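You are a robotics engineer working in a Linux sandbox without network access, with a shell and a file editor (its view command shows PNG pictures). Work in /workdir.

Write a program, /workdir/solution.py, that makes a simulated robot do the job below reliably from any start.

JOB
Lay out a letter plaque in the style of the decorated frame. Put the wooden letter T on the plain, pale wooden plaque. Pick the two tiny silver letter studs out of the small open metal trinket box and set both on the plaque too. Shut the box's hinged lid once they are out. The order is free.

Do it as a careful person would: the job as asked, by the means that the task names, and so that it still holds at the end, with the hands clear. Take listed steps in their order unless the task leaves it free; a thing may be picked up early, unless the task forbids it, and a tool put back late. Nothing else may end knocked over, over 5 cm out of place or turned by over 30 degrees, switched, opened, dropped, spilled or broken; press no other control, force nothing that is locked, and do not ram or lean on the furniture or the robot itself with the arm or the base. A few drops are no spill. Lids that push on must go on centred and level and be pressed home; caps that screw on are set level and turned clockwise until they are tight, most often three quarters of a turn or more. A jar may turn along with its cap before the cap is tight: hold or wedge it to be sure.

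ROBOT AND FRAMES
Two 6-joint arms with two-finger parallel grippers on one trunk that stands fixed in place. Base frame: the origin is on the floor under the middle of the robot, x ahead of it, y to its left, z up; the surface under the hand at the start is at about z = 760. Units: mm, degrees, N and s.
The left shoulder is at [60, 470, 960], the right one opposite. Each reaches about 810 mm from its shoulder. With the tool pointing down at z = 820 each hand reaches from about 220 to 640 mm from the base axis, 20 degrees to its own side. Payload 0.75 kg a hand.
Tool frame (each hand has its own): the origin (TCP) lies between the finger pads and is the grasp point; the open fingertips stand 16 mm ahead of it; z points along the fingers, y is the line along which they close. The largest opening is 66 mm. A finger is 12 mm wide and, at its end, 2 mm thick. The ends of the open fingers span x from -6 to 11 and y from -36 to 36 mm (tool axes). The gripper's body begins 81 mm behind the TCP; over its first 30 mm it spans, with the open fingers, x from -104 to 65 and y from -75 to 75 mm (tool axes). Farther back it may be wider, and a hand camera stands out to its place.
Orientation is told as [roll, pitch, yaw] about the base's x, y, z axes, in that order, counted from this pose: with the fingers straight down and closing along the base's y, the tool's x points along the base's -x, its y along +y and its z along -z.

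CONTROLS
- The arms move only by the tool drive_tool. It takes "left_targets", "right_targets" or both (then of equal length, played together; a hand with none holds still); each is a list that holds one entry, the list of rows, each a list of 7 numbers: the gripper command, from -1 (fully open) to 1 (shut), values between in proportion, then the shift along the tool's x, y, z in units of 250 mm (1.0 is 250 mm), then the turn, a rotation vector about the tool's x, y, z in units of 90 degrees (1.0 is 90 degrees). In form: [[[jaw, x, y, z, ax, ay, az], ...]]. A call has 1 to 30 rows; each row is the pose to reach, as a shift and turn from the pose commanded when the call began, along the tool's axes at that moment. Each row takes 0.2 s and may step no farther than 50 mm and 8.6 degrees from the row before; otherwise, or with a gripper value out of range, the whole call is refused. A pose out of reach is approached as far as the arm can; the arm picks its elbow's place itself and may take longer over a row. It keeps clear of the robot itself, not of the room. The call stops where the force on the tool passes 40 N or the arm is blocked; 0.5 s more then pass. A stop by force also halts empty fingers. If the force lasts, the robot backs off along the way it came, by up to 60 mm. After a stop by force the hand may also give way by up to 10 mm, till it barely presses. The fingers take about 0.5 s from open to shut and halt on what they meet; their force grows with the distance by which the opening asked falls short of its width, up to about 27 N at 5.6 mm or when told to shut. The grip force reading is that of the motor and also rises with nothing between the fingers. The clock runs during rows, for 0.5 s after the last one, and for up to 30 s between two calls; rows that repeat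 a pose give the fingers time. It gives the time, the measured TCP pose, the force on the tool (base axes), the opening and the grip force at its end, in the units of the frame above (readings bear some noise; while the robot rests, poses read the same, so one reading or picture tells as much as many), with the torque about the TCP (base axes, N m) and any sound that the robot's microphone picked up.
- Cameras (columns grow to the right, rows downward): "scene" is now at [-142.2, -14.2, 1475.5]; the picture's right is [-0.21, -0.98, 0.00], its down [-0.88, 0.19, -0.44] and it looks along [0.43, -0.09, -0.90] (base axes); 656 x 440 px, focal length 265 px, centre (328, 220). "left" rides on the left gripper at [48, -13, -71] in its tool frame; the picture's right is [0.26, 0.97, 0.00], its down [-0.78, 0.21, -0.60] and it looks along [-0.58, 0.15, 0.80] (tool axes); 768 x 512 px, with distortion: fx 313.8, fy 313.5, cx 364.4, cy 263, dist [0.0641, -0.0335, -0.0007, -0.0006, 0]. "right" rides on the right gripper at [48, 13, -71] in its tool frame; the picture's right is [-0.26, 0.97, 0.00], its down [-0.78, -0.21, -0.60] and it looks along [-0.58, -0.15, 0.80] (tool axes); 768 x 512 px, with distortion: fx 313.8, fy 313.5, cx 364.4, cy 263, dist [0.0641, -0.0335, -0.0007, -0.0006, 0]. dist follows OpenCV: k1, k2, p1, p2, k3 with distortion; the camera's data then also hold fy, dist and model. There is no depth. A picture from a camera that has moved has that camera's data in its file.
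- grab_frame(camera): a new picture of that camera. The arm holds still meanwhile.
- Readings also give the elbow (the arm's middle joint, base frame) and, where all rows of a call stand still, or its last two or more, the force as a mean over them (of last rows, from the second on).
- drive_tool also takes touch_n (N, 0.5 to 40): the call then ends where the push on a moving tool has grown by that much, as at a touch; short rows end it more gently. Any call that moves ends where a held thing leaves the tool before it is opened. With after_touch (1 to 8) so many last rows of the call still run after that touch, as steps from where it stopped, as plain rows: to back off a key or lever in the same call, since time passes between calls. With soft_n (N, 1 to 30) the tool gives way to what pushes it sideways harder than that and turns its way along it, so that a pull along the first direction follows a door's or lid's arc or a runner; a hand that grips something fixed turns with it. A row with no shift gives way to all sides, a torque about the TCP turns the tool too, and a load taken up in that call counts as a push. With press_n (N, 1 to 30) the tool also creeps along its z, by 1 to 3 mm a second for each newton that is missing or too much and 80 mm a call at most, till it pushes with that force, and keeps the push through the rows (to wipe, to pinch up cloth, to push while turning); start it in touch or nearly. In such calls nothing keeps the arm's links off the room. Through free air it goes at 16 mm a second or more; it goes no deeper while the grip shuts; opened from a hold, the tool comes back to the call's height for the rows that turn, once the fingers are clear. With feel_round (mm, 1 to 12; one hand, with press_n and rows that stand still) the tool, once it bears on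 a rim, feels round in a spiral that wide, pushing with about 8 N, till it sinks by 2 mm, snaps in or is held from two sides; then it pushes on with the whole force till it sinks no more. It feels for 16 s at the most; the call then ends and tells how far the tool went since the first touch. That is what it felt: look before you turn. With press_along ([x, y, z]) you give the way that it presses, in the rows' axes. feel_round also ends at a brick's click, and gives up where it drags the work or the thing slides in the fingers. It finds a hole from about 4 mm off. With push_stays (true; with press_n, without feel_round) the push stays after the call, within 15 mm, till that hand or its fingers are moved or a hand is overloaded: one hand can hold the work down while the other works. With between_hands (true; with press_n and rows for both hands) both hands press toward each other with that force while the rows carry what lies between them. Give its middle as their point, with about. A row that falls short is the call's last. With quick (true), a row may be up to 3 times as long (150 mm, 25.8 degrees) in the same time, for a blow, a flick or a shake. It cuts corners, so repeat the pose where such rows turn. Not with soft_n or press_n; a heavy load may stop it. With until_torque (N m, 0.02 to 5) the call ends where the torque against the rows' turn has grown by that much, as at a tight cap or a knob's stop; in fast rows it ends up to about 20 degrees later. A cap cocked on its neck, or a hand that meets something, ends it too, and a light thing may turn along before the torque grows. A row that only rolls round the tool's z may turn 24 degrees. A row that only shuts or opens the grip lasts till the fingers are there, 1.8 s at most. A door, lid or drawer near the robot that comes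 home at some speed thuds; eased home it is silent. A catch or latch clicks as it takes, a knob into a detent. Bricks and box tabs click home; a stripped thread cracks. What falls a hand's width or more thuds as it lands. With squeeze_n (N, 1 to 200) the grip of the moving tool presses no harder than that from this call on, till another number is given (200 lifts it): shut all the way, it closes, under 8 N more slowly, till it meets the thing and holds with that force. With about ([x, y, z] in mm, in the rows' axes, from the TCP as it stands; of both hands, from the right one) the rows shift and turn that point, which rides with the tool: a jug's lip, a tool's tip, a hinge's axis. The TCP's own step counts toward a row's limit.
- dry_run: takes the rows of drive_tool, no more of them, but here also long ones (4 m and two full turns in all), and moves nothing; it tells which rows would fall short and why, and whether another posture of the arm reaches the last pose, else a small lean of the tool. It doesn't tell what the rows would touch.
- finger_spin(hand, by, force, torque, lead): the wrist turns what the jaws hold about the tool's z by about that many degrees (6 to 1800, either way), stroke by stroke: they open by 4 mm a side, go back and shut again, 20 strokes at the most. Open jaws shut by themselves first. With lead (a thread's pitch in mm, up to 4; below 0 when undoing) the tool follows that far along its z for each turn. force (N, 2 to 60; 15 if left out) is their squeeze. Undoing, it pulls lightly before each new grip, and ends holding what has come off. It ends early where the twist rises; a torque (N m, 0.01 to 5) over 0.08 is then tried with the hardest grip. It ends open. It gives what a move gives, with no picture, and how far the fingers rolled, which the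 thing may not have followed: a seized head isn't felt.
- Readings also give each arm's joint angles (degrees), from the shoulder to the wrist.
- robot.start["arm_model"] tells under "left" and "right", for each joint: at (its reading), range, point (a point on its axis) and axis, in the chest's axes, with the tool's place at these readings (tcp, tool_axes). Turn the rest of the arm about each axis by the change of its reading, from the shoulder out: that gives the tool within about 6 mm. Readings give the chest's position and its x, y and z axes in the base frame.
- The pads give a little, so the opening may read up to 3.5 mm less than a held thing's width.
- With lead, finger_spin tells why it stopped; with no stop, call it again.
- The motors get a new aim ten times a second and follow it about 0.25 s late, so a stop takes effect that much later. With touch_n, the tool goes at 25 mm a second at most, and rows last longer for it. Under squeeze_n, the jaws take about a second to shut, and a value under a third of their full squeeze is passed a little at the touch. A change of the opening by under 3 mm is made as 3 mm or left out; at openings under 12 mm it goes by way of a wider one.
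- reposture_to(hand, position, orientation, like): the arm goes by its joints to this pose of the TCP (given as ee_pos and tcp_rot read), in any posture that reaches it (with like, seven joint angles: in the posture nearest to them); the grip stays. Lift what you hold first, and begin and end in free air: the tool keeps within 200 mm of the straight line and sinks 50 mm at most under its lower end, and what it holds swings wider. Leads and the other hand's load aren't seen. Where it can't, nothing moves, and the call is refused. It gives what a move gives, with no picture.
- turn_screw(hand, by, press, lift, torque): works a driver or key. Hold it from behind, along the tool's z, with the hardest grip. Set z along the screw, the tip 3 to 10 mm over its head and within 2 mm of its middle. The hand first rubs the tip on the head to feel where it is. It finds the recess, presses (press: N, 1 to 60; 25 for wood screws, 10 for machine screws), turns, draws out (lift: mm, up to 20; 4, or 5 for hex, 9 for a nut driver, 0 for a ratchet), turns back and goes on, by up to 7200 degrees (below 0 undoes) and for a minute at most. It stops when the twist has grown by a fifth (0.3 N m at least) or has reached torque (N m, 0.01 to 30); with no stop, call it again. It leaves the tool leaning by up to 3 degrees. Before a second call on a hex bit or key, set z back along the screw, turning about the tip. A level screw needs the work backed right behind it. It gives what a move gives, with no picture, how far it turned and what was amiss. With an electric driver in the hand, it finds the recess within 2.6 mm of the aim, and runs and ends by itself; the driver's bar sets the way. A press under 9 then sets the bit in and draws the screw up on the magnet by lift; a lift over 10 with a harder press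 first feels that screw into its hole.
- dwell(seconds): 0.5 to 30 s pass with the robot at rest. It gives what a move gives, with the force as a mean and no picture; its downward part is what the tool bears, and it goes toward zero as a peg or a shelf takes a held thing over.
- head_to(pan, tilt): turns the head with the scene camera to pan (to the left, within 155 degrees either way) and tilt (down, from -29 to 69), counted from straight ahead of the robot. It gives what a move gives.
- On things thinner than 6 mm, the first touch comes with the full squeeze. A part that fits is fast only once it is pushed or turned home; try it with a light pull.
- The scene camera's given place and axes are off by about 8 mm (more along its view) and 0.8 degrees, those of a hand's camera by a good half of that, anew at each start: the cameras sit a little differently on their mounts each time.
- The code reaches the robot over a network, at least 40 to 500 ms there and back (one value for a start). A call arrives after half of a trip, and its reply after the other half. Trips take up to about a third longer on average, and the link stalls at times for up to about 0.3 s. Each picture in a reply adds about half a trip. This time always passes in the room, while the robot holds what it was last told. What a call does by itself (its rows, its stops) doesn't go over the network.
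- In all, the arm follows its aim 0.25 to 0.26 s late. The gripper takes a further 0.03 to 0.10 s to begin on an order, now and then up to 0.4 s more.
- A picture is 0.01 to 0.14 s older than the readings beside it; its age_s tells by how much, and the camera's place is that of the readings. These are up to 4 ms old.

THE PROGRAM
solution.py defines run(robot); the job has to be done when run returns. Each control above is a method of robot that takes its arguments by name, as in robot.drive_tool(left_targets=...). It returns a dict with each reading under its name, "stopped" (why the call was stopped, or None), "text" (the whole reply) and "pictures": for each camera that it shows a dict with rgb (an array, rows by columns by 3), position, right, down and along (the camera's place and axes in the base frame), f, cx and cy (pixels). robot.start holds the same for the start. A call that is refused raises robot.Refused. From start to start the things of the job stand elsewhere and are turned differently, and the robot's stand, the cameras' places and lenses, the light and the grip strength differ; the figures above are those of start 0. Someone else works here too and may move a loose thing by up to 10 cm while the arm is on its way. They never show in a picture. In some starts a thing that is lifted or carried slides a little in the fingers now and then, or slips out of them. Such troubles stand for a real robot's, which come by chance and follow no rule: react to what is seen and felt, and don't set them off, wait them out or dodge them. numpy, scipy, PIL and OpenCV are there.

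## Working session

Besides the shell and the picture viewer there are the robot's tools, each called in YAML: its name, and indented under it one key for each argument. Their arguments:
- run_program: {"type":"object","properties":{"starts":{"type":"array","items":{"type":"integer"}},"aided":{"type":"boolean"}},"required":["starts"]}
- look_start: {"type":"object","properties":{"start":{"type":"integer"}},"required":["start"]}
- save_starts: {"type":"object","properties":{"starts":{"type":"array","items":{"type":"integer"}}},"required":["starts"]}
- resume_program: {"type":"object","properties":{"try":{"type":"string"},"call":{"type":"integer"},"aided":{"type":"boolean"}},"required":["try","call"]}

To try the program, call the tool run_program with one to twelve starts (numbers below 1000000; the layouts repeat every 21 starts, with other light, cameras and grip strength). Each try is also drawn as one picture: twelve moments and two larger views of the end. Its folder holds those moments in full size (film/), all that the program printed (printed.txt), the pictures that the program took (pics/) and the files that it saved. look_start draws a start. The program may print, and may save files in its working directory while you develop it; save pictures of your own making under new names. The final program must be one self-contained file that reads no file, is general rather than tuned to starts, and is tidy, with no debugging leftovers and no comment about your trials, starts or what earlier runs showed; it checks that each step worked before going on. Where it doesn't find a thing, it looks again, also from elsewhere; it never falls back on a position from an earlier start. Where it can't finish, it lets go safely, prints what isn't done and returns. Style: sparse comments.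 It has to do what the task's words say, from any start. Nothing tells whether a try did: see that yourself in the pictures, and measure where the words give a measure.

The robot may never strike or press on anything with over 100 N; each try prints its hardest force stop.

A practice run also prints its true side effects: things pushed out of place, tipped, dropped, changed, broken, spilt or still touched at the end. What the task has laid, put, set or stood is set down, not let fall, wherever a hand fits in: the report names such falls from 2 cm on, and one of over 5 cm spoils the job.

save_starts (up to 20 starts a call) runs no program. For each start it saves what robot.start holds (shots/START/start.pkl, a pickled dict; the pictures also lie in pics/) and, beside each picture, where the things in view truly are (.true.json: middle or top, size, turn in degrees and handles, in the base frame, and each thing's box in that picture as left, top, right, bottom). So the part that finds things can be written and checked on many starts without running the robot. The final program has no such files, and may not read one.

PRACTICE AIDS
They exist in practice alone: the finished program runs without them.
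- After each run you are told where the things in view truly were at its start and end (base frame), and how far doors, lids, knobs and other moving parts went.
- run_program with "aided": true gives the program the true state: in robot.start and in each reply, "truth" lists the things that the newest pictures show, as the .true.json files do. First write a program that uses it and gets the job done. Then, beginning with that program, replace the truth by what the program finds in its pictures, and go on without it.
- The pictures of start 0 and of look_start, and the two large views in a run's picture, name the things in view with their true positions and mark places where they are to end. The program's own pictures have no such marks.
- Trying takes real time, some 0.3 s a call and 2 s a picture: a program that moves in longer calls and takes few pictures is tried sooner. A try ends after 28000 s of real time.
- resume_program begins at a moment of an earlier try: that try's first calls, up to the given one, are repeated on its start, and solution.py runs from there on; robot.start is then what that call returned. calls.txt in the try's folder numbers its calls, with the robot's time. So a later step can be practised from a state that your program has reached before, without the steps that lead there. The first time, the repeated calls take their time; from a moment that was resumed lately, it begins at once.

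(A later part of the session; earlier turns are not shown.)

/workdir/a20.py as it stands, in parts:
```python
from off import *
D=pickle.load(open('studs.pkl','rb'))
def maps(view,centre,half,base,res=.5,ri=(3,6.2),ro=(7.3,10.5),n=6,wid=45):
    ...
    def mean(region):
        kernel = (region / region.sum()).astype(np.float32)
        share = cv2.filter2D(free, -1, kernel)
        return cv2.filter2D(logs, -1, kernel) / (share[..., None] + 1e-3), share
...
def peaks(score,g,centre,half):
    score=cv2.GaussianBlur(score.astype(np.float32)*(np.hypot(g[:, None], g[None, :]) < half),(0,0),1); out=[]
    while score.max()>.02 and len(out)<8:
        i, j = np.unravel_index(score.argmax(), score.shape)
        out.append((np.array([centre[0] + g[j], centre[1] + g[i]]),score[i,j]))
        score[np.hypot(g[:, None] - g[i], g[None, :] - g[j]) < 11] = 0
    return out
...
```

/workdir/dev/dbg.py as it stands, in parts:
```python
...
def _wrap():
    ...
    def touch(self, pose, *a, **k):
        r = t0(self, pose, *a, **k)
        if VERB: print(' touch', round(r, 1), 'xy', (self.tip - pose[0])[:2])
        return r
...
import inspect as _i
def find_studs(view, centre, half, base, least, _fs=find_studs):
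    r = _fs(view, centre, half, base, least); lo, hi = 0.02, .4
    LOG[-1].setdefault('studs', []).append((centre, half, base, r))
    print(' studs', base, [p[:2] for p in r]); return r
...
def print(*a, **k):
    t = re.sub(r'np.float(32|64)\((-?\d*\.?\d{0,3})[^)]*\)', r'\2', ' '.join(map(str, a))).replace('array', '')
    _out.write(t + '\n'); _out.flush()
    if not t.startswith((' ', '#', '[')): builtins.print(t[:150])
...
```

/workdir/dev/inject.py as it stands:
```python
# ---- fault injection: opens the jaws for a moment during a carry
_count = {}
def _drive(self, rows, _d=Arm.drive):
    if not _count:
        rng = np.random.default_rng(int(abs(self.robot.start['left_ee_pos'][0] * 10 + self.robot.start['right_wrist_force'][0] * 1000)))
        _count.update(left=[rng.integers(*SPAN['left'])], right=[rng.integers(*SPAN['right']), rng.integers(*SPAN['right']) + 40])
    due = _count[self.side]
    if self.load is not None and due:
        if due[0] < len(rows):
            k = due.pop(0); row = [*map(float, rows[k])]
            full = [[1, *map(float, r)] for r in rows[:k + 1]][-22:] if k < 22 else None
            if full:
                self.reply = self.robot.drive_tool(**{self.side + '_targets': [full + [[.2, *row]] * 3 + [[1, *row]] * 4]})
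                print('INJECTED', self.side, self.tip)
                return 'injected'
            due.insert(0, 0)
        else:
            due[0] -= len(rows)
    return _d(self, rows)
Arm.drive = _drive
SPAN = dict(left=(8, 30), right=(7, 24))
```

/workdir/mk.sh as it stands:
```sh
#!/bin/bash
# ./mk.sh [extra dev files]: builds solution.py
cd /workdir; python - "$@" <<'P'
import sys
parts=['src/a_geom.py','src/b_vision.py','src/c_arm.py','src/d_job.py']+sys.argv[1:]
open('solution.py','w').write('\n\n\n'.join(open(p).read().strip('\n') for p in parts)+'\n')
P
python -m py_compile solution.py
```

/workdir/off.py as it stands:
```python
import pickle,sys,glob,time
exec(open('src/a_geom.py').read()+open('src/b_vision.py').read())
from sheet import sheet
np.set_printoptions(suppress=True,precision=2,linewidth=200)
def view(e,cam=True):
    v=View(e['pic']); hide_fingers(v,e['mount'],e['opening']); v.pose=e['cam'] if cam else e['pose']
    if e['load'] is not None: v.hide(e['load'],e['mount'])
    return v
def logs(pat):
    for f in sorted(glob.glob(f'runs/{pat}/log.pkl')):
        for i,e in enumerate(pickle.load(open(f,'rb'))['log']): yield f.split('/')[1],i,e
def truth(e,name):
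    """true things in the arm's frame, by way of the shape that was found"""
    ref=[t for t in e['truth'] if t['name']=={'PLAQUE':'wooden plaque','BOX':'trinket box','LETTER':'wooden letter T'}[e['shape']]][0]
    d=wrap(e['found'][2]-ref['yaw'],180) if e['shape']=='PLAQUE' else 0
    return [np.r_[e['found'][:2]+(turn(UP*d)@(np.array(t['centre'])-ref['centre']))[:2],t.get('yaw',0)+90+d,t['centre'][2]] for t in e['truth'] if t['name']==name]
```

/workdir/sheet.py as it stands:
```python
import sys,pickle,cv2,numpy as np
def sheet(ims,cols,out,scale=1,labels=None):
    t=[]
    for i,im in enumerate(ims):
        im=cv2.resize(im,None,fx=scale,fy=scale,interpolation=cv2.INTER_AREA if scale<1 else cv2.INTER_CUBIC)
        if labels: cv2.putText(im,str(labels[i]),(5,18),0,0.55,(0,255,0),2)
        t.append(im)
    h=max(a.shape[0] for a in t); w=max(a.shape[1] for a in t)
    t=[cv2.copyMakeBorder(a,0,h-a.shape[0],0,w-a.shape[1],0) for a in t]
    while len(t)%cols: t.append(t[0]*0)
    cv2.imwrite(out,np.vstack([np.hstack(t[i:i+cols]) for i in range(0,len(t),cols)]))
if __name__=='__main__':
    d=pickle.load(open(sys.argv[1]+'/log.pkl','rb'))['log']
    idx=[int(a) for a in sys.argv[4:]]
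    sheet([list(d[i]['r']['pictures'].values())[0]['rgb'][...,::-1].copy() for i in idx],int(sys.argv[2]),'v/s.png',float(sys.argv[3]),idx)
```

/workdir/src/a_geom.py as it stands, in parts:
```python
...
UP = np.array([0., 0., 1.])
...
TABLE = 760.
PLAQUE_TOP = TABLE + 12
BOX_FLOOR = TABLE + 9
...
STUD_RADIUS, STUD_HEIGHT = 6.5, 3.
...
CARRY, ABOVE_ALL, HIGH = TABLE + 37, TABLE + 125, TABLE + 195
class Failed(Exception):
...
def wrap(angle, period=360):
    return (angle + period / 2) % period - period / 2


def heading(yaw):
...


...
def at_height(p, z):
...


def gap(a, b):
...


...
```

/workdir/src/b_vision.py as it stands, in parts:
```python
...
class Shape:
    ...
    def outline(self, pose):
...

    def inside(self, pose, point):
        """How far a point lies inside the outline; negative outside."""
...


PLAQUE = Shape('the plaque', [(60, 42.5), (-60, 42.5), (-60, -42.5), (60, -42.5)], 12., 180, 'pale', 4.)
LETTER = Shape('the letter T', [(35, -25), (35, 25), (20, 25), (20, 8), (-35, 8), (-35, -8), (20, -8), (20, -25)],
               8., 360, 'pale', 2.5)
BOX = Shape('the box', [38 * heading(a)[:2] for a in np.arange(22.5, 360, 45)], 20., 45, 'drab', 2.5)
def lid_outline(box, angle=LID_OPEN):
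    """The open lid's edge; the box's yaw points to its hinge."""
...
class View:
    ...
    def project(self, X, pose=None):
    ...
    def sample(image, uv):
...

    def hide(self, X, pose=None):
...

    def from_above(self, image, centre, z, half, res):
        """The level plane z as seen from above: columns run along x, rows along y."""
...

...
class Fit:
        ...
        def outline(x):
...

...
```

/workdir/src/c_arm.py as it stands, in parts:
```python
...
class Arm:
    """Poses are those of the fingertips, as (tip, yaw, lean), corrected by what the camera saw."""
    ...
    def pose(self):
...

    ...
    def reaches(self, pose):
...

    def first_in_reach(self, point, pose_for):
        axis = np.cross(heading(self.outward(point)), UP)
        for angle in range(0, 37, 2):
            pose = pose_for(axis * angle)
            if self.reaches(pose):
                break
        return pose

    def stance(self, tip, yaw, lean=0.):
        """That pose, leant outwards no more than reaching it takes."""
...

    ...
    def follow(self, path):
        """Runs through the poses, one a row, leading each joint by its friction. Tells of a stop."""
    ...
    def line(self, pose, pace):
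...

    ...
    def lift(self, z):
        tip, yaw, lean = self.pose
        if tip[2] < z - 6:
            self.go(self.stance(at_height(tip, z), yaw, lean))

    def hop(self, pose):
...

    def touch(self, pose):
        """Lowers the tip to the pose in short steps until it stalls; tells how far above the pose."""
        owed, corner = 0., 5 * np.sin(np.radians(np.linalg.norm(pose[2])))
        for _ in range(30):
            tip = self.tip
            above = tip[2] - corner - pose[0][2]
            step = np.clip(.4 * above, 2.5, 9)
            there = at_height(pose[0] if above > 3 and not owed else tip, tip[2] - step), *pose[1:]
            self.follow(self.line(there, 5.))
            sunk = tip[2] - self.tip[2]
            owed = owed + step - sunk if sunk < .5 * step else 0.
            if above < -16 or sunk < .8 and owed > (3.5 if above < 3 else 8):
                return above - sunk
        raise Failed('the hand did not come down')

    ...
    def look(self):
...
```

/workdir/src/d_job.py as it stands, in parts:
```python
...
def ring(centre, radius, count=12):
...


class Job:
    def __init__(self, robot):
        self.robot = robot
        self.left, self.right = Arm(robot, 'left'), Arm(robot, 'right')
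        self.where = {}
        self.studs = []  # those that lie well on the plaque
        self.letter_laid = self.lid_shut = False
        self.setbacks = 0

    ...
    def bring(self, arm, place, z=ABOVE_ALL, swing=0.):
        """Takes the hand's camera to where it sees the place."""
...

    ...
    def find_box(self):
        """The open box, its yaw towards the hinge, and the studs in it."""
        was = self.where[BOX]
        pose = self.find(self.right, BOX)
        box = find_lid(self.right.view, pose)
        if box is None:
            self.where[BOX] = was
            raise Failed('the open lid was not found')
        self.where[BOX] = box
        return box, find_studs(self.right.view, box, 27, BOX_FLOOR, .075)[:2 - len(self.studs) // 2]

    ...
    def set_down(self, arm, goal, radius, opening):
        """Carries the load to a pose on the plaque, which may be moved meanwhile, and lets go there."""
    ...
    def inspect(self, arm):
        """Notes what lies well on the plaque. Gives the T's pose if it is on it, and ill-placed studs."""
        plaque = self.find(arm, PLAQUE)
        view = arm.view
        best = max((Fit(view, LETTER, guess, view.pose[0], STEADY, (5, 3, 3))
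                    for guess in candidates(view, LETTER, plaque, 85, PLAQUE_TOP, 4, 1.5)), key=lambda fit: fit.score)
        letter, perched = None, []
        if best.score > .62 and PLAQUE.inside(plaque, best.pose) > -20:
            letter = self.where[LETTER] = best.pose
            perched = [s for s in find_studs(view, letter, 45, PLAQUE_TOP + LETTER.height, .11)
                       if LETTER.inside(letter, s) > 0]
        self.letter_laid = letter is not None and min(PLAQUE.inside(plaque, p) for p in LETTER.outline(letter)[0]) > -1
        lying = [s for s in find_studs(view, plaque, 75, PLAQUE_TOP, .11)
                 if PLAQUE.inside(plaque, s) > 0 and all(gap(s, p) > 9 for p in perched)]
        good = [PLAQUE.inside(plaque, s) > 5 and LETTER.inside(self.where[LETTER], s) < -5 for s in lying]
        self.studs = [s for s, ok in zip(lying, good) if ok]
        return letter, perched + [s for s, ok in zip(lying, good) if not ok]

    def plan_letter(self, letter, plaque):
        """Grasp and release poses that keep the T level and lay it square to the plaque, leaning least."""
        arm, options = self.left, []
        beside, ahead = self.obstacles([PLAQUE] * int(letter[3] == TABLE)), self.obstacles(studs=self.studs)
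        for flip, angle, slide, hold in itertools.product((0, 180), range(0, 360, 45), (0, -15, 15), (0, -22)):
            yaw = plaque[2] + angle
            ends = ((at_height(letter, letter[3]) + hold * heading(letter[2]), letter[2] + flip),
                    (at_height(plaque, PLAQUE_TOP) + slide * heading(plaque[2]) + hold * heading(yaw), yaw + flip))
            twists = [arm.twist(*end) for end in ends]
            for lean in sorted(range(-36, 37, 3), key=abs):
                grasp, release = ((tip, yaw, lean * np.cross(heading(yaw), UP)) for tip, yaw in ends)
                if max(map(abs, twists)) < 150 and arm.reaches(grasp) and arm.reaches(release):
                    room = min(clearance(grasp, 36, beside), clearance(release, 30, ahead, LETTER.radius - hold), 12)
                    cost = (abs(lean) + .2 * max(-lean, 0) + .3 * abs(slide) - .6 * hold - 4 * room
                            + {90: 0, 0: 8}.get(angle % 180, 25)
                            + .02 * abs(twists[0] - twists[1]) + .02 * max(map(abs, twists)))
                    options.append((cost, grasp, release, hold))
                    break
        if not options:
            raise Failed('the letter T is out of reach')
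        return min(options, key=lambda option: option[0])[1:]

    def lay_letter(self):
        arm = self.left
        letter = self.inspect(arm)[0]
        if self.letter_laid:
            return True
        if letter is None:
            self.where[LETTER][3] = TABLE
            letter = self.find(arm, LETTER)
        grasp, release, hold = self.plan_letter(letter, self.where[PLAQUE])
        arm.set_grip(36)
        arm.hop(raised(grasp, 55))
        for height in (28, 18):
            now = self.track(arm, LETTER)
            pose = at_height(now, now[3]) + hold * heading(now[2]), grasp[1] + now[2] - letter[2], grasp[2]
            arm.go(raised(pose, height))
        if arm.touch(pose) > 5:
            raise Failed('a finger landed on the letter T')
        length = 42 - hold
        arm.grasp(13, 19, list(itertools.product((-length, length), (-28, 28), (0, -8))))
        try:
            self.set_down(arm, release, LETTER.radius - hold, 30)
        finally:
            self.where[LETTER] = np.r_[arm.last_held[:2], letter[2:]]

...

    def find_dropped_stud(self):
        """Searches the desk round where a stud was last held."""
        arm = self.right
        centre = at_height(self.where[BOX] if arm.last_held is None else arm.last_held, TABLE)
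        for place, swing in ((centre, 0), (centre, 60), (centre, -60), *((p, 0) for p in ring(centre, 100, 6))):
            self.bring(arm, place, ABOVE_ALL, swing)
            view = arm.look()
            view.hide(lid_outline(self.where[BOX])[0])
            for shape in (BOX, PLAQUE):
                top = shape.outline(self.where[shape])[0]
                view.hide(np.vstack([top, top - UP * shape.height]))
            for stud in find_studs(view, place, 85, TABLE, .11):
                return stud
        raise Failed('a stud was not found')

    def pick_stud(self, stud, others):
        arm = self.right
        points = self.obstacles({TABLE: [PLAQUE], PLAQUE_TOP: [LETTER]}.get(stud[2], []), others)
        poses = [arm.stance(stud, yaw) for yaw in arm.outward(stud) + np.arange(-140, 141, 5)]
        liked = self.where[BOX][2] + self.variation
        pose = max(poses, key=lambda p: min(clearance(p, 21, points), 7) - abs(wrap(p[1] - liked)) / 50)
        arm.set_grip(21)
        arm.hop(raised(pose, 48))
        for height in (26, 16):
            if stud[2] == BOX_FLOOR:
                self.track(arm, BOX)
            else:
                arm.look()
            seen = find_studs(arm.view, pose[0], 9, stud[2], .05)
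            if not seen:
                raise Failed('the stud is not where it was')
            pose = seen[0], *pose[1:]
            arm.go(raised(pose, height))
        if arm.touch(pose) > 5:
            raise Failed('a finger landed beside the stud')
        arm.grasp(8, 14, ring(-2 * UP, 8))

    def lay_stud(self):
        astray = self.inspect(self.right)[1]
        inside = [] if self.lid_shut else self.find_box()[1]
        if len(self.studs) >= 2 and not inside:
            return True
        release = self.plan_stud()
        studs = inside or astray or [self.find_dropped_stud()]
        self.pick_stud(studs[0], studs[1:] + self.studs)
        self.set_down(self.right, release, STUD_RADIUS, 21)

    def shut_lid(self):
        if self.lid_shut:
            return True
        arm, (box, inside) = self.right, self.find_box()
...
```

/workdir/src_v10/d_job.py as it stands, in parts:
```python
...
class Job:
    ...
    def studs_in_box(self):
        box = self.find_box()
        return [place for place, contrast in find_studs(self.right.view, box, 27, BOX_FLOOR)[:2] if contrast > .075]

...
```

```bash
cd /workdir && cat > a21.py <<'E'
from off import *
exec(open('a20.py').read().split("W={")[0].split("D=pickle")[1].split('\n',1)[1])
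D=pickle.load(open('studs.pkl','rb'))
# patches: true studs and the strongest dark false candidates
P=[]; seen=set()
def patch(v,c,base):
    rgb,free,g=v.from_above(v.rgb,c,base+2.5,16,.5); return rgb,free
for kind,r,i,e,c,half,base,st,where in D:
    v=view(e)
    if kind=='table':
        v.hide(lid_outline(where['BOX']*[1,1,0,1]+[0,0,67,0])[0])
        for sh,nm in ((BOX,'BOX'),(PLAQUE,'PLAQUE')):
            top=sh.outline(where[nm])[0]; v.hide(np.vstack([top,top-UP*sh.height]))
    for s in st:
        b={762:TABLE,774:PLAQUE_TOP}.get(round(s[3]))
        if b is None or (r,i,b,round(s[0])) in seen: continue
        seen.add((r,i,b,round(s[0])))
        uv=v.project(at_height(s,b+2))
        if not(20<uv[0]<748 and 20<uv[1]<330) or v.sample(v.free,uv[None])[0]<.99: continue
        steps,oks,g=maps(v,s,9,b,n=8,wid=30); S=np.sort(np.where(oks,steps@np.array([.5,-2,.5],np.float32),9),0)
        pk=peaks(np.where(oks.sum(0)>=6,S[1],0),g,s,9)
        if pk and pk[0][1]>.15: P.append((True,b,r,i,*patch(v,pk[0][0],b)))
    steps,oks,g=maps(v,c,half,base,n=8,wid=30); S=np.sort(np.where(oks,steps@np.array([.5,-2,.5],np.float32),9),0)
    for p,q in peaks(np.where(oks.sum(0)>=6,S[1],0),g,c,half)[:4]:
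        if q>.15 and all(gap(p,s)>10 for s in st) and (kind=='table' or PLAQUE.inside(c,p)>0): P.append((False,base,r,i,*patch(v,p,base)))
pickle.dump(P,open('patches.pkl','wb'))
rng=np.random.default_rng(0); ims=[]
for t,b in ((True,TABLE),(False,TABLE),(True,PLAQUE_TOP),(False,PLAQUE_TOP)):
    Q=[p for p in P if p[0]==t and p[1]==b]; print(t,b,len(Q))
    idx=np.linspace(0,len(Q)-1,28).round().astype(int)
    ims+=[np.clip(Q[k][4]*(.5+.5*Q[k][5][...,None]),0,255).astype(np.uint8)[...,::-1].copy() for k in idx]
sheet(ims,14,'v/s.png',1.7)
E
time python a21.py
```

```text
True 760.0 42
False 760.0 125
True 772.0 54
False 772.0 37
real	1m39.521s
user	1m38.161s
sys	0m0.876s
```

View /workdir/v/s.png

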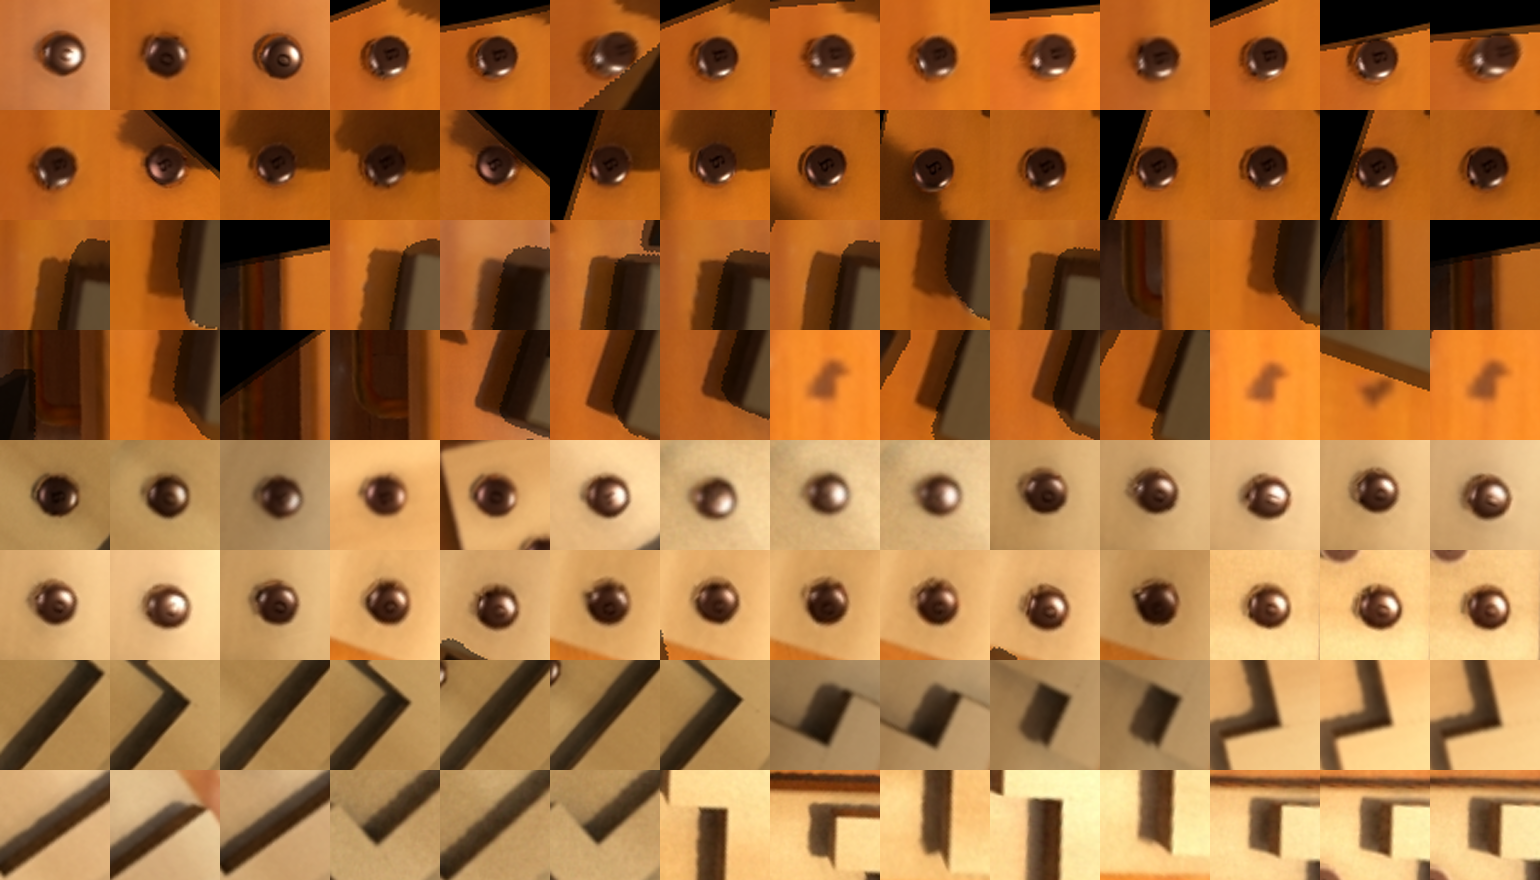

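```bash
cd /workdir && cat > a22.py <<'E'
from off import *
P=pickle.load(open('patches.pkl','rb'))
k=np.arange(-32,33)*.5; radius, angle = np.hypot(k[:, None], k[None, :]), np.degrees(np.arctan2(k[:, None], k[None, :]))
rows=[]
for t,b,r,i,rgb,free in P:
    m=lambda reg:(rgb[reg&free].mean(0)+2) if (reg&free).sum()>.3*reg.sum() else np.full(3,np.nan)
    pink=lambda c:(c[0]+c[2])/(2*c[1]); bg=lambda c:c[2]/c[1]; dark=lambda c:-np.log(c[1])
    disc=radius<6.2; ring=(radius>7.3)&(radius<10.5)
    S=[(m(disc&(radius>3)&(abs(wrap(angle-a))<=45)),m(ring&(abs(wrap(angle-a))<=45))) for a in range(0,360,60)]
    f=[]
    for cue in (dark,pink,bg):
        s=np.sort([cue(a)-cue(o) for a,o in S]); f+=[s[0],s[1],cue(m(disc))-cue(m(ring))]
    f+=[pink(m(disc)),bg(m(disc))]
    rows.append([t,b]+f)
R=np.array(rows); names='dark0 dark1 darkW pink0 pink1 pinkW bg0 bg1 bgW pinkA bgA'.split()
for b in (TABLE,PLAQUE_TOP):
    for j,n in enumerate(names):
        T=R[(R[:,0]==1)&(R[:,1]==b),j+2]; F=R[(R[:,0]==0)&(R[:,1]==b),j+2]
        print(b,n,'T',np.nanpercentile(T,[0,5,50]),'F',np.nanpercentile(F,[50,95,100]))
for b in (TABLE,PLAQUE_TOP):
  for nm,fn in dict(a=lambda R:np.minimum(R[:,3]/4,R[:,7]),b=lambda R:np.minimum(R[:,3]/4,(R[:,7]+R[:,6])/2),c=lambda R:np.minimum((R[:,2]+R[:,3])/6,R[:,7]),d=lambda R:np.minimum((R[:,2]+R[:,3])/6,R[:,7]+.3*np.maximum(R[:,10],0))).items():
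    T=fn(R[(R[:,0]==1)&(R[:,1]==b)]); F=fn(R[(R[:,0]==0)&(R[:,1]==b)])
    print(b,nm,np.sort(T)[:5].round(3).tolist(),np.sort(F[~np.isnan(F)])[-5:].round(3).tolist())
E
python a22.py
```

```text
760.0 dark0 T [-0.24 -0.12  0.3 ] F [0.09 0.34 0.43]
760.0 dark1 T [0.04 0.26 0.4 ] F [0.22 0.45 0.51]
760.0 darkW T [0.31 0.4  0.69] F [0.4  0.59 0.7 ]
760.0 pink0 T [-0.05 -0.04  0.02] F [0.02 0.06 0.14]
760.0 pink1 T [-0.    0.01  0.04] F [0.03 0.08 0.17]
760.0 pinkW T [0.02 0.03 0.09] F [0.05 0.14 0.3 ]
760.0 bg0 T [-0.07 -0.02  0.11] F [-0.05  0.05  0.06]
760.0 bg1 T [-0.04  0.04  0.13] F [-0.02  0.05  0.07]
760.0 bgW T [0.1  0.19 0.3 ] F [-0.01  0.13  0.16]
760.0 pinkA T [1.12 1.15 1.19] F [1.12 1.39 1.87]
760.0 bgA T [0.47 0.53 0.58] F [0.31 0.46 1.07]
772.0 dark0 T [0.08 0.13 0.43] F [0.23 0.58 0.61]
772.0 dark1 T [0.38 0.52 0.62] F [0.37 0.64 0.67]
772.0 darkW T [0.59 0.62 0.85] F [0.58 0.84 0.87]
772.0 pink0 T [0.05 0.05 0.08] F [0.01 0.05 0.06]
772.0 pink1 T [0.05 0.06 0.09] F [0.02 0.06 0.07]
772.0 pinkW T [0.08 0.09 0.12] F [0.02 0.07 0.09]
772.0 bg0 T [-0.17 -0.14 -0.1 ] F [-0.06 -0.02 -0.01]
772.0 bg1 T [-0.1  -0.1  -0.06] F [-0.04 -0.01  0.  ]
772.0 bgW T [-0.    0.    0.02] F [-0.03 -0.    0.  ]
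772.0 pinkA T [1.04 1.05 1.09] F [0.99 1.01 1.04]
772.0 bgA T [0.59 0.6  0.67] F [0.62 0.7  0.7 ]
760.0 a [0.01, 0.019, 0.021, 0.026, 0.027] [0.087, 0.092, 0.096, 0.1, 0.114]
760.0 b [0.009, 0.01, 0.016, 0.027, 0.027] [0.08, 0.087, 0.092, 0.095, 0.1]
760.0 c [-0.014, 0.019, 0.021, 0.026, 0.027] [0.078, 0.081, 0.082, 0.084, 0.084]
760.0 d [-0.014, 0.027, 0.054, 0.07, 0.073] [0.078, 0.081, 0.082, 0.084, 0.084]
772.0 a [0.083, 0.086, 0.087, 0.088, 0.093] [0.068, 0.07, 0.073, 0.08, 0.088]
772.0 b [0.07, 0.074, 0.074, 0.076, 0.078] [0.056, 0.059, 0.064, 0.073, 0.075]
772.0 c [0.083, 0.086, 0.087, 0.088, 0.093] [0.068, 0.07, 0.073, 0.08, 0.088]
772.0 d [0.092, 0.094, 0.096, 0.096, 0.097] [0.068, 0.07, 0.073, 0.08, 0.088]
```

```bash
cd /workdir && cat > a23.py <<'E'
from off import *
P=pickle.load(open('patches.pkl','rb'))
def roundness(rgb,free,sig,c,pw,rs):
    L=cv2.GaussianBlur(np.log(rgb[...,1]+8),(0,0),sig)
    gx,gy=[cv2.Sobel(L,cv2.CV_32F,i,1-i,scale=.25) for i in (1,0)]
    a=np.radians(np.arange(0,360,10)); d=np.stack([np.cos(a),np.sin(a)],-1)
    best=0
    for dx in (-1,0,1):
      for dy in (-1,0,1):
        uv=32+np.array([dx,dy])+2*np.array(rs)[:,None,None]*d
        X,Y,F=[View.sample(m.astype(np.float32),uv) for m in (gx,gy,free)]
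        rad=X*d[:,0]+Y*d[:,1]; mag=np.hypot(X,Y)+1e-6
        v=(np.clip(rad/c,0,1)*np.clip(rad/mag,0,1)**pw*(F>.99)).max(0)
        ok=(F>.99).any(0)
        best=max(best,v.sum()/max(ok.sum(),28))
    return best
for sig,c,pw,rs in ((1,.15,8,(5.5,6,6.5)),(1,.25,8,(5.5,6,6.5)),(1.5,.15,16,(5.5,6,6.5)),(1.5,.1,16,(5.5,6,6.5,7)),(1.5,.2,30,(5.5,6,6.5,7)),(1.5,.15,30,(5,5.5,6,6.5))):
    s=np.array([roundness(p[4],p[5],sig,c,pw,rs) for p in P]); t=np.array([p[0] for p in P]); b=np.array([p[1] for p in P])
    print(sig,c,pw,rs,*[f'\n   T{np.sort(s[t&(b==k)])[:6]} med {np.median(s[t&(b==k)]):.2f} F{np.sort(s[~t&(b==k)])[-4:]}' for k in (TABLE,PLAQUE_TOP)])
E
python a23.py
```

```text
1 0.15 8 (5.5, 6, 6.5) 
   T[0.42 0.49 0.52 0.58 0.6  0.6 ] med 0.71 F[0.49 0.49 0.49 0.51] 
   T[0.75 0.76 0.78 0.78 0.81 0.81] med 0.90 F[0.49 0.49 0.49 0.5 ]
1 0.25 8 (5.5, 6, 6.5) 
   T[0.33 0.45 0.47 0.5  0.52 0.53] med 0.67 F[0.45 0.45 0.46 0.46] 
   T[0.65 0.67 0.75 0.76 0.78 0.78] med 0.87 F[0.43 0.44 0.47 0.49]
1.5 0.15 16 (5.5, 6, 6.5) 
   T[0.33 0.44 0.44 0.52 0.52 0.53] med 0.63 F[0.41 0.42 0.44 0.44] 
   T[0.65 0.65 0.74 0.74 0.76 0.77] med 0.84 F[0.39 0.4  0.42 0.42]
1.5 0.1 16 (5.5, 6, 6.5, 7) 
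   T[0.39 0.49 0.55 0.6  0.61 0.63] med 0.71 F[0.48 0.49 0.49 0.51] 
   T[0.73 0.76 0.8  0.81 0.86 0.88] med 0.93 F[0.45 0.46 0.47 0.48]
1.5 0.2 30 (5.5, 6, 6.5, 7) 
   T[0.28 0.39 0.42 0.47 0.5  0.5 ] med 0.60 F[0.34 0.34 0.38 0.38] 
   T[0.57 0.58 0.75 0.76 0.78 0.8 ] med 0.87 F[0.33 0.34 0.36 0.38]
1.5 0.15 30 (5, 5.5, 6, 6.5) 
   T[0.29 0.4  0.45 0.46 0.47 0.49] med 0.60 F[0.38 0.38 0.4  0.4 ] 
   T[0.56 0.59 0.7  0.71 0.72 0.72] med 0.80 F[0.31 0.33 0.35 0.36]
```

```bash
cd /workdir && python - <<'P'
p='src/b_vision.py'; s=open(p).read()
a=s.index('def find_studs')
s=s[:a]+'''def pinkness(rgb, free, res):
    """How much pinker a stud-sized disc is than what lies round it; on the box's mottled floor only hue tells."""
    k = np.arange(-round(11 / res), round(11 / res) + 1) * res
    radius, angle = np.hypot(k[:, None], k[None, :]), np.degrees(np.arctan2(k[:, None], k[None, :]))

    def hue(region):
        kernel = (region / region.sum()).astype(np.float32)
        share = cv2.filter2D(free, -1, kernel)
        red, green, blue = cv2.split(abs(cv2.filter2D(rgb * free[..., None], -1, kernel)) / (share[..., None] + 1e-3) + 2)
        return (red + blue) / (2 * green), share

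    disc, round_it = radius < STUD_RADIUS - .3, (radius > STUD_RADIUS + .8) & (radius < 10.5)
    whole, share = hue(disc)
    whole_step, steps = whole - hue(round_it)[0], []
    for a in range(0, 360, 60):
        sector = abs(wrap(angle - a)) <= 45
        inner, outer = hue(disc & sector & (radius > 3)), hue(round_it & sector)
        steps.append(np.where((inner[1] > .3) & (outer[1] > .3), inner[0] - outer[0], whole_step))
    return (np.mean(steps, 0) + np.sort(steps, 0)[1]) / 2 * (share > .6)


def roundness(rgb, free, res):
    """The share of a stud-sized circle along which the picture brightens straight outwards."""
    light = cv2.GaussianBlur(np.log(rgb[..., 1] + 8), (0, 0), .75 / res)
    dx, dy = (cv2.Sobel(light, cv2.CV_32F, i, 1 - i, scale=.125 / res) for i in (1, 0))
    slope, agree, seen = np.hypot(dx, dy) + 1e-6, 0., 0.
    for a in range(0, 360, 10):
        out = heading(a)[:2]
        rise = dx * out[0] + dy * out[1]
        vote = np.dstack([np.clip(rise / .1, 0, 1) * (rise / slope) ** 16 * free, free])
        vote = np.max([np.roll(vote, -np.round(out[::-1] * r / res).astype(int), (0, 1)) for r in (5.5, 6, 6.5, 7)], 0)
        agree, seen = agree + vote[..., 0], seen + vote[..., 1]
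    return agree / np.maximum(seen, 28)


def find_studs(view, centre, half, base, expected=False, res=.5):
    """The studs that lie at that height within half of centre, the clearest first."""
    rgb, free, g = view.from_above(view.rgb, centre, base + STUD_HEIGHT - .5, half + 12, res)
    measure, least = (pinkness, .075) if base == BOX_FLOOR else (roundness, .54)
    score = cv2.GaussianBlur(measure(rgb, free.astype(np.float32), res), (0, 0), .5 / res)
    score *= np.hypot(g[:, None], g[None, :]) < half
    found = []
    while score.max() > least * (.7 if expected else 1):
        i, j = np.unravel_index(score.argmax(), score.shape)
        found.append(np.array([centre[0] + g[j], centre[1] + g[i], base]))
        score[np.hypot(g[:, None] - g[i], g[None, :] - g[j]) < 11] = 0
    return found
'''
open(p,'w').write(s)

p='src/c_arm.py'; s=open(p).read()
s=s.replace("            if self.reaches(pose):\n                break","            if self.reaches(pose) or np.linalg.norm(pose[2]) > 35:\n                break")
s=s.replace('''    def touch(self, pose):
        """Lowers the tip to the pose in short steps until it stalls; tells how far above the pose."""''','''    def touch(self, pose, rise=0.):
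        """Lowers the tip in short steps until it stalls, then eases off. Tells how far above the pose it stalled."""''')
s=s.replace('''                return above - sunk
''','''                tip, yaw, lean = self.pose
                self.follow(self.line((tip + UP * (owed + rise), yaw, lean), 5.))
                return above - sunk
''')
open(p,'w').write(s)

p='src/d_job.py'; s=open(p).read()
s=s.replace("27, BOX_FLOOR, .075)","27, BOX_FLOOR)").replace("PLAQUE_TOP + LETTER.height, .11)\n                       if","PLAQUE_TOP + LETTER.height) if")
a=s.index("        lying = [s for s in"); b=s.index("    def plan_letter")
s=s[:a]+'''        lying = [s for s in find_studs(view, plaque, 75, PLAQUE_TOP)
                 if PLAQUE.inside(plaque, s) > 0 and all(gap(s, p) > 9 for p in perched)]
        good = [PLAQUE.inside(plaque, s) > 5 and LETTER.inside(self.where[LETTER], s) < -4 for s in lying]
        self.studs = [s for s, ok in zip(lying, good) if ok]
        return letter, perched + [s for s, ok in zip(lying, good) if not ok]

'''+s[b:]
a=s.index("    def find_dropped_stud"); b=s.index("    def pick_stud")
s=s[:a]+'''    def find_dropped_stud(self):
        """Searches the desk where studs left the hand, round the box and the plaque, and then farther out."""
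        arm = self.right
        places = self.partings + [self.where[BOX], self.where[PLAQUE]]
        wider = [(p, 0) for place in places[:2] for p in ring(at_height(place, TABLE), 100, 6)]
        for place, swing in list(itertools.product(places, (-20, 50))) + wider:
            self.bring(arm, place, ABOVE_ALL, swing)
            view = arm.look()
            view.hide(lid_outline(self.where[BOX])[0])
            for shape in (BOX, PLAQUE):
                view.hide(shape.outline(self.where[shape])[0])
            for stud in find_studs(view, place, 85, TABLE):
                if arm.reaches(arm.stance(stud, 0.)):
                    return stud
        raise Failed('a stud was not found')

'''+s[b:]
s=s.replace("seen = find_studs(arm.view, pose[0], 9, stud[2], .05)","seen = find_studs(arm.view, pose[0], 12 if stud[2] == TABLE else 9, stud[2], expected=True)")
s=s.replace('''        self.set_down(self.right, release, STUD_RADIUS, 21)
''','''        try:
            self.set_down(self.right, release, STUD_RADIUS, 21)
        finally:
            self.partings = [self.right.last_held] + self.partings[:2]
''')
s=s.replace('''        self.letter_laid = self.lid_shut = False
''','''        self.partings = []  # where studs last left the hand
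        self.letter_laid = self.lid_shut = False
''')
s=s.replace("        if arm.touch(pose) > 5:\n            raise Failed('a finger landed on the letter T')","        if arm.touch(pose, 1.) > 5:\n            raise Failed('a finger landed on the letter T')")
s=s.replace("        if arm.touch(pose) > 5:\n            raise Failed('a finger landed beside the stud')","        if arm.touch(pose, -1.5) > 6:\n            raise Failed('a finger landed beside the stud')")
open(p,'w').write(s)

p='dev/dbg.py'; s=open(p).read()
s=s.replace('''def find_studs(view, centre, half, base, least, _fs=find_studs):
    r = _fs(view, centre, half, base, least); lo, hi = 0.02, .4
''','''def _drv(self, rows, _d=Arm.drive):
    r = _d(self, rows)
    if r: print('STOP', r)
    return r
Arm.drive = _drv
def find_studs(view, centre, half, base, _fs=find_studs, **k):
    r = _fs(view, centre, half, base, **k)
''')
s=s.replace("print(' touch', round(r, 1), 'xy', (self.tip - pose[0])[:2])","print(' touch', round(r, 1), 'then', self.tip - pose[0])")
open(p,'w').write(s)
P
cat > a24.py <<'E'
from off import *
D=pickle.load(open('studs.pkl','rb')); T={};F={}
t0=time.time()
for kind,r,i,e,c,half,base,st,where in D:
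    v=view(e)
    if kind=='table':
        v.hide(lid_outline(where['BOX']*[1,1,0,1]+[0,0,67,0])[0])
        for sh,nm in ((BOX,'BOX'),(PLAQUE,'PLAQUE')): v.hide(sh.outline(where[nm])[0])
    rgb, free, g = v.from_above(v.rgb, c, base + 2.5, half + 12, .5)
    S=cv2.GaussianBlur(roundness(rgb,free.astype(np.float32),.5),(0,0),1)*(np.hypot(g[:, None], g[None, :]) < half)
    for s in st:
        m=np.hypot(c[0]+g[None,:]-s[0],c[1]+g[:,None]-s[1])<10
        if gap(s,c)<half-5 and abs(s[3]-base-2)<4 and v.sample(v.free,v.project(at_height(s,base+2))[None])[0]>.99: T.setdefault(kind,[]).append((round(S[m].max(),2),r,i))
        S[m]=0
    F.setdefault(kind,[]).append((round(S.max(),2),r,i))
for k in T: print(k,[(float(a),b[4:],c) for a,b,c in sorted(T[k])[:5]],[(float(a),b[4:],c) for a,b,c in sorted(F[k])[-5:]])
print((time.time()-t0)/len(D))
E
python a24.py; ./mk.sh dev/dbg.py dev/inject.py
```

```text
plaque [(0.82, 'start9', 33), (0.84, 'start12', 57), (0.84, 'start9', 29), (0.85, 'start15', 17), (0.86, 'start1', 37)] [(0.48, 'start12', 153), (0.48, 'start7', 95), (0.49, 'start12', 123), (0.49, 'start7', 23), (0.5, 'start12', 13)]
table [(0.73, 'start12', 28), (0.74, 'start12', 26), (0.78, 'start12', 27), (0.83, 'start12', 25)] [(0.47, 'start12', 149), (0.47, 'start7', 80), (0.48, 'start12', 119), (0.49, 'start12', 76), (0.5, 'start12', 89)]
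0.41917501611912505
```

```bash
cd /workdir && sed -i 's/(roundness, .54)/(roundness, .6)/; s/least \* (.7 if expected else 1)/least * (.75 if expected else 1)/' src/b_vision.py && ./mk.sh dev/dbg.py dev/inject.py && cat > summ.py <<'E'
import sys,glob,re,numpy as np
for f in sorted(glob.glob(f'runs/{sys.argv[1]}/dbg.txt')):
    L=open(f).read().split('\n'); out=[]
    for l in L:
        if l.startswith(' touch'): out.append('t'+' '.join(l.split()[1:2])+'/'+l.replace(']','').split()[-1])
        elif l.startswith(' grip 0'): out.append('g'+l.split()[3])
        elif l.startswith(('Setb','INJ','STOP','Done','Not','Clear')): out.append('<'+l[:46]+'>')
    F=[int(m.group(1)) for l in L for m in [re.search(r' F (\d+)',l)] if m]
    print(f.split('/')[1],'Fmax',max(F),*out)
E
```

```text
(no output)
```

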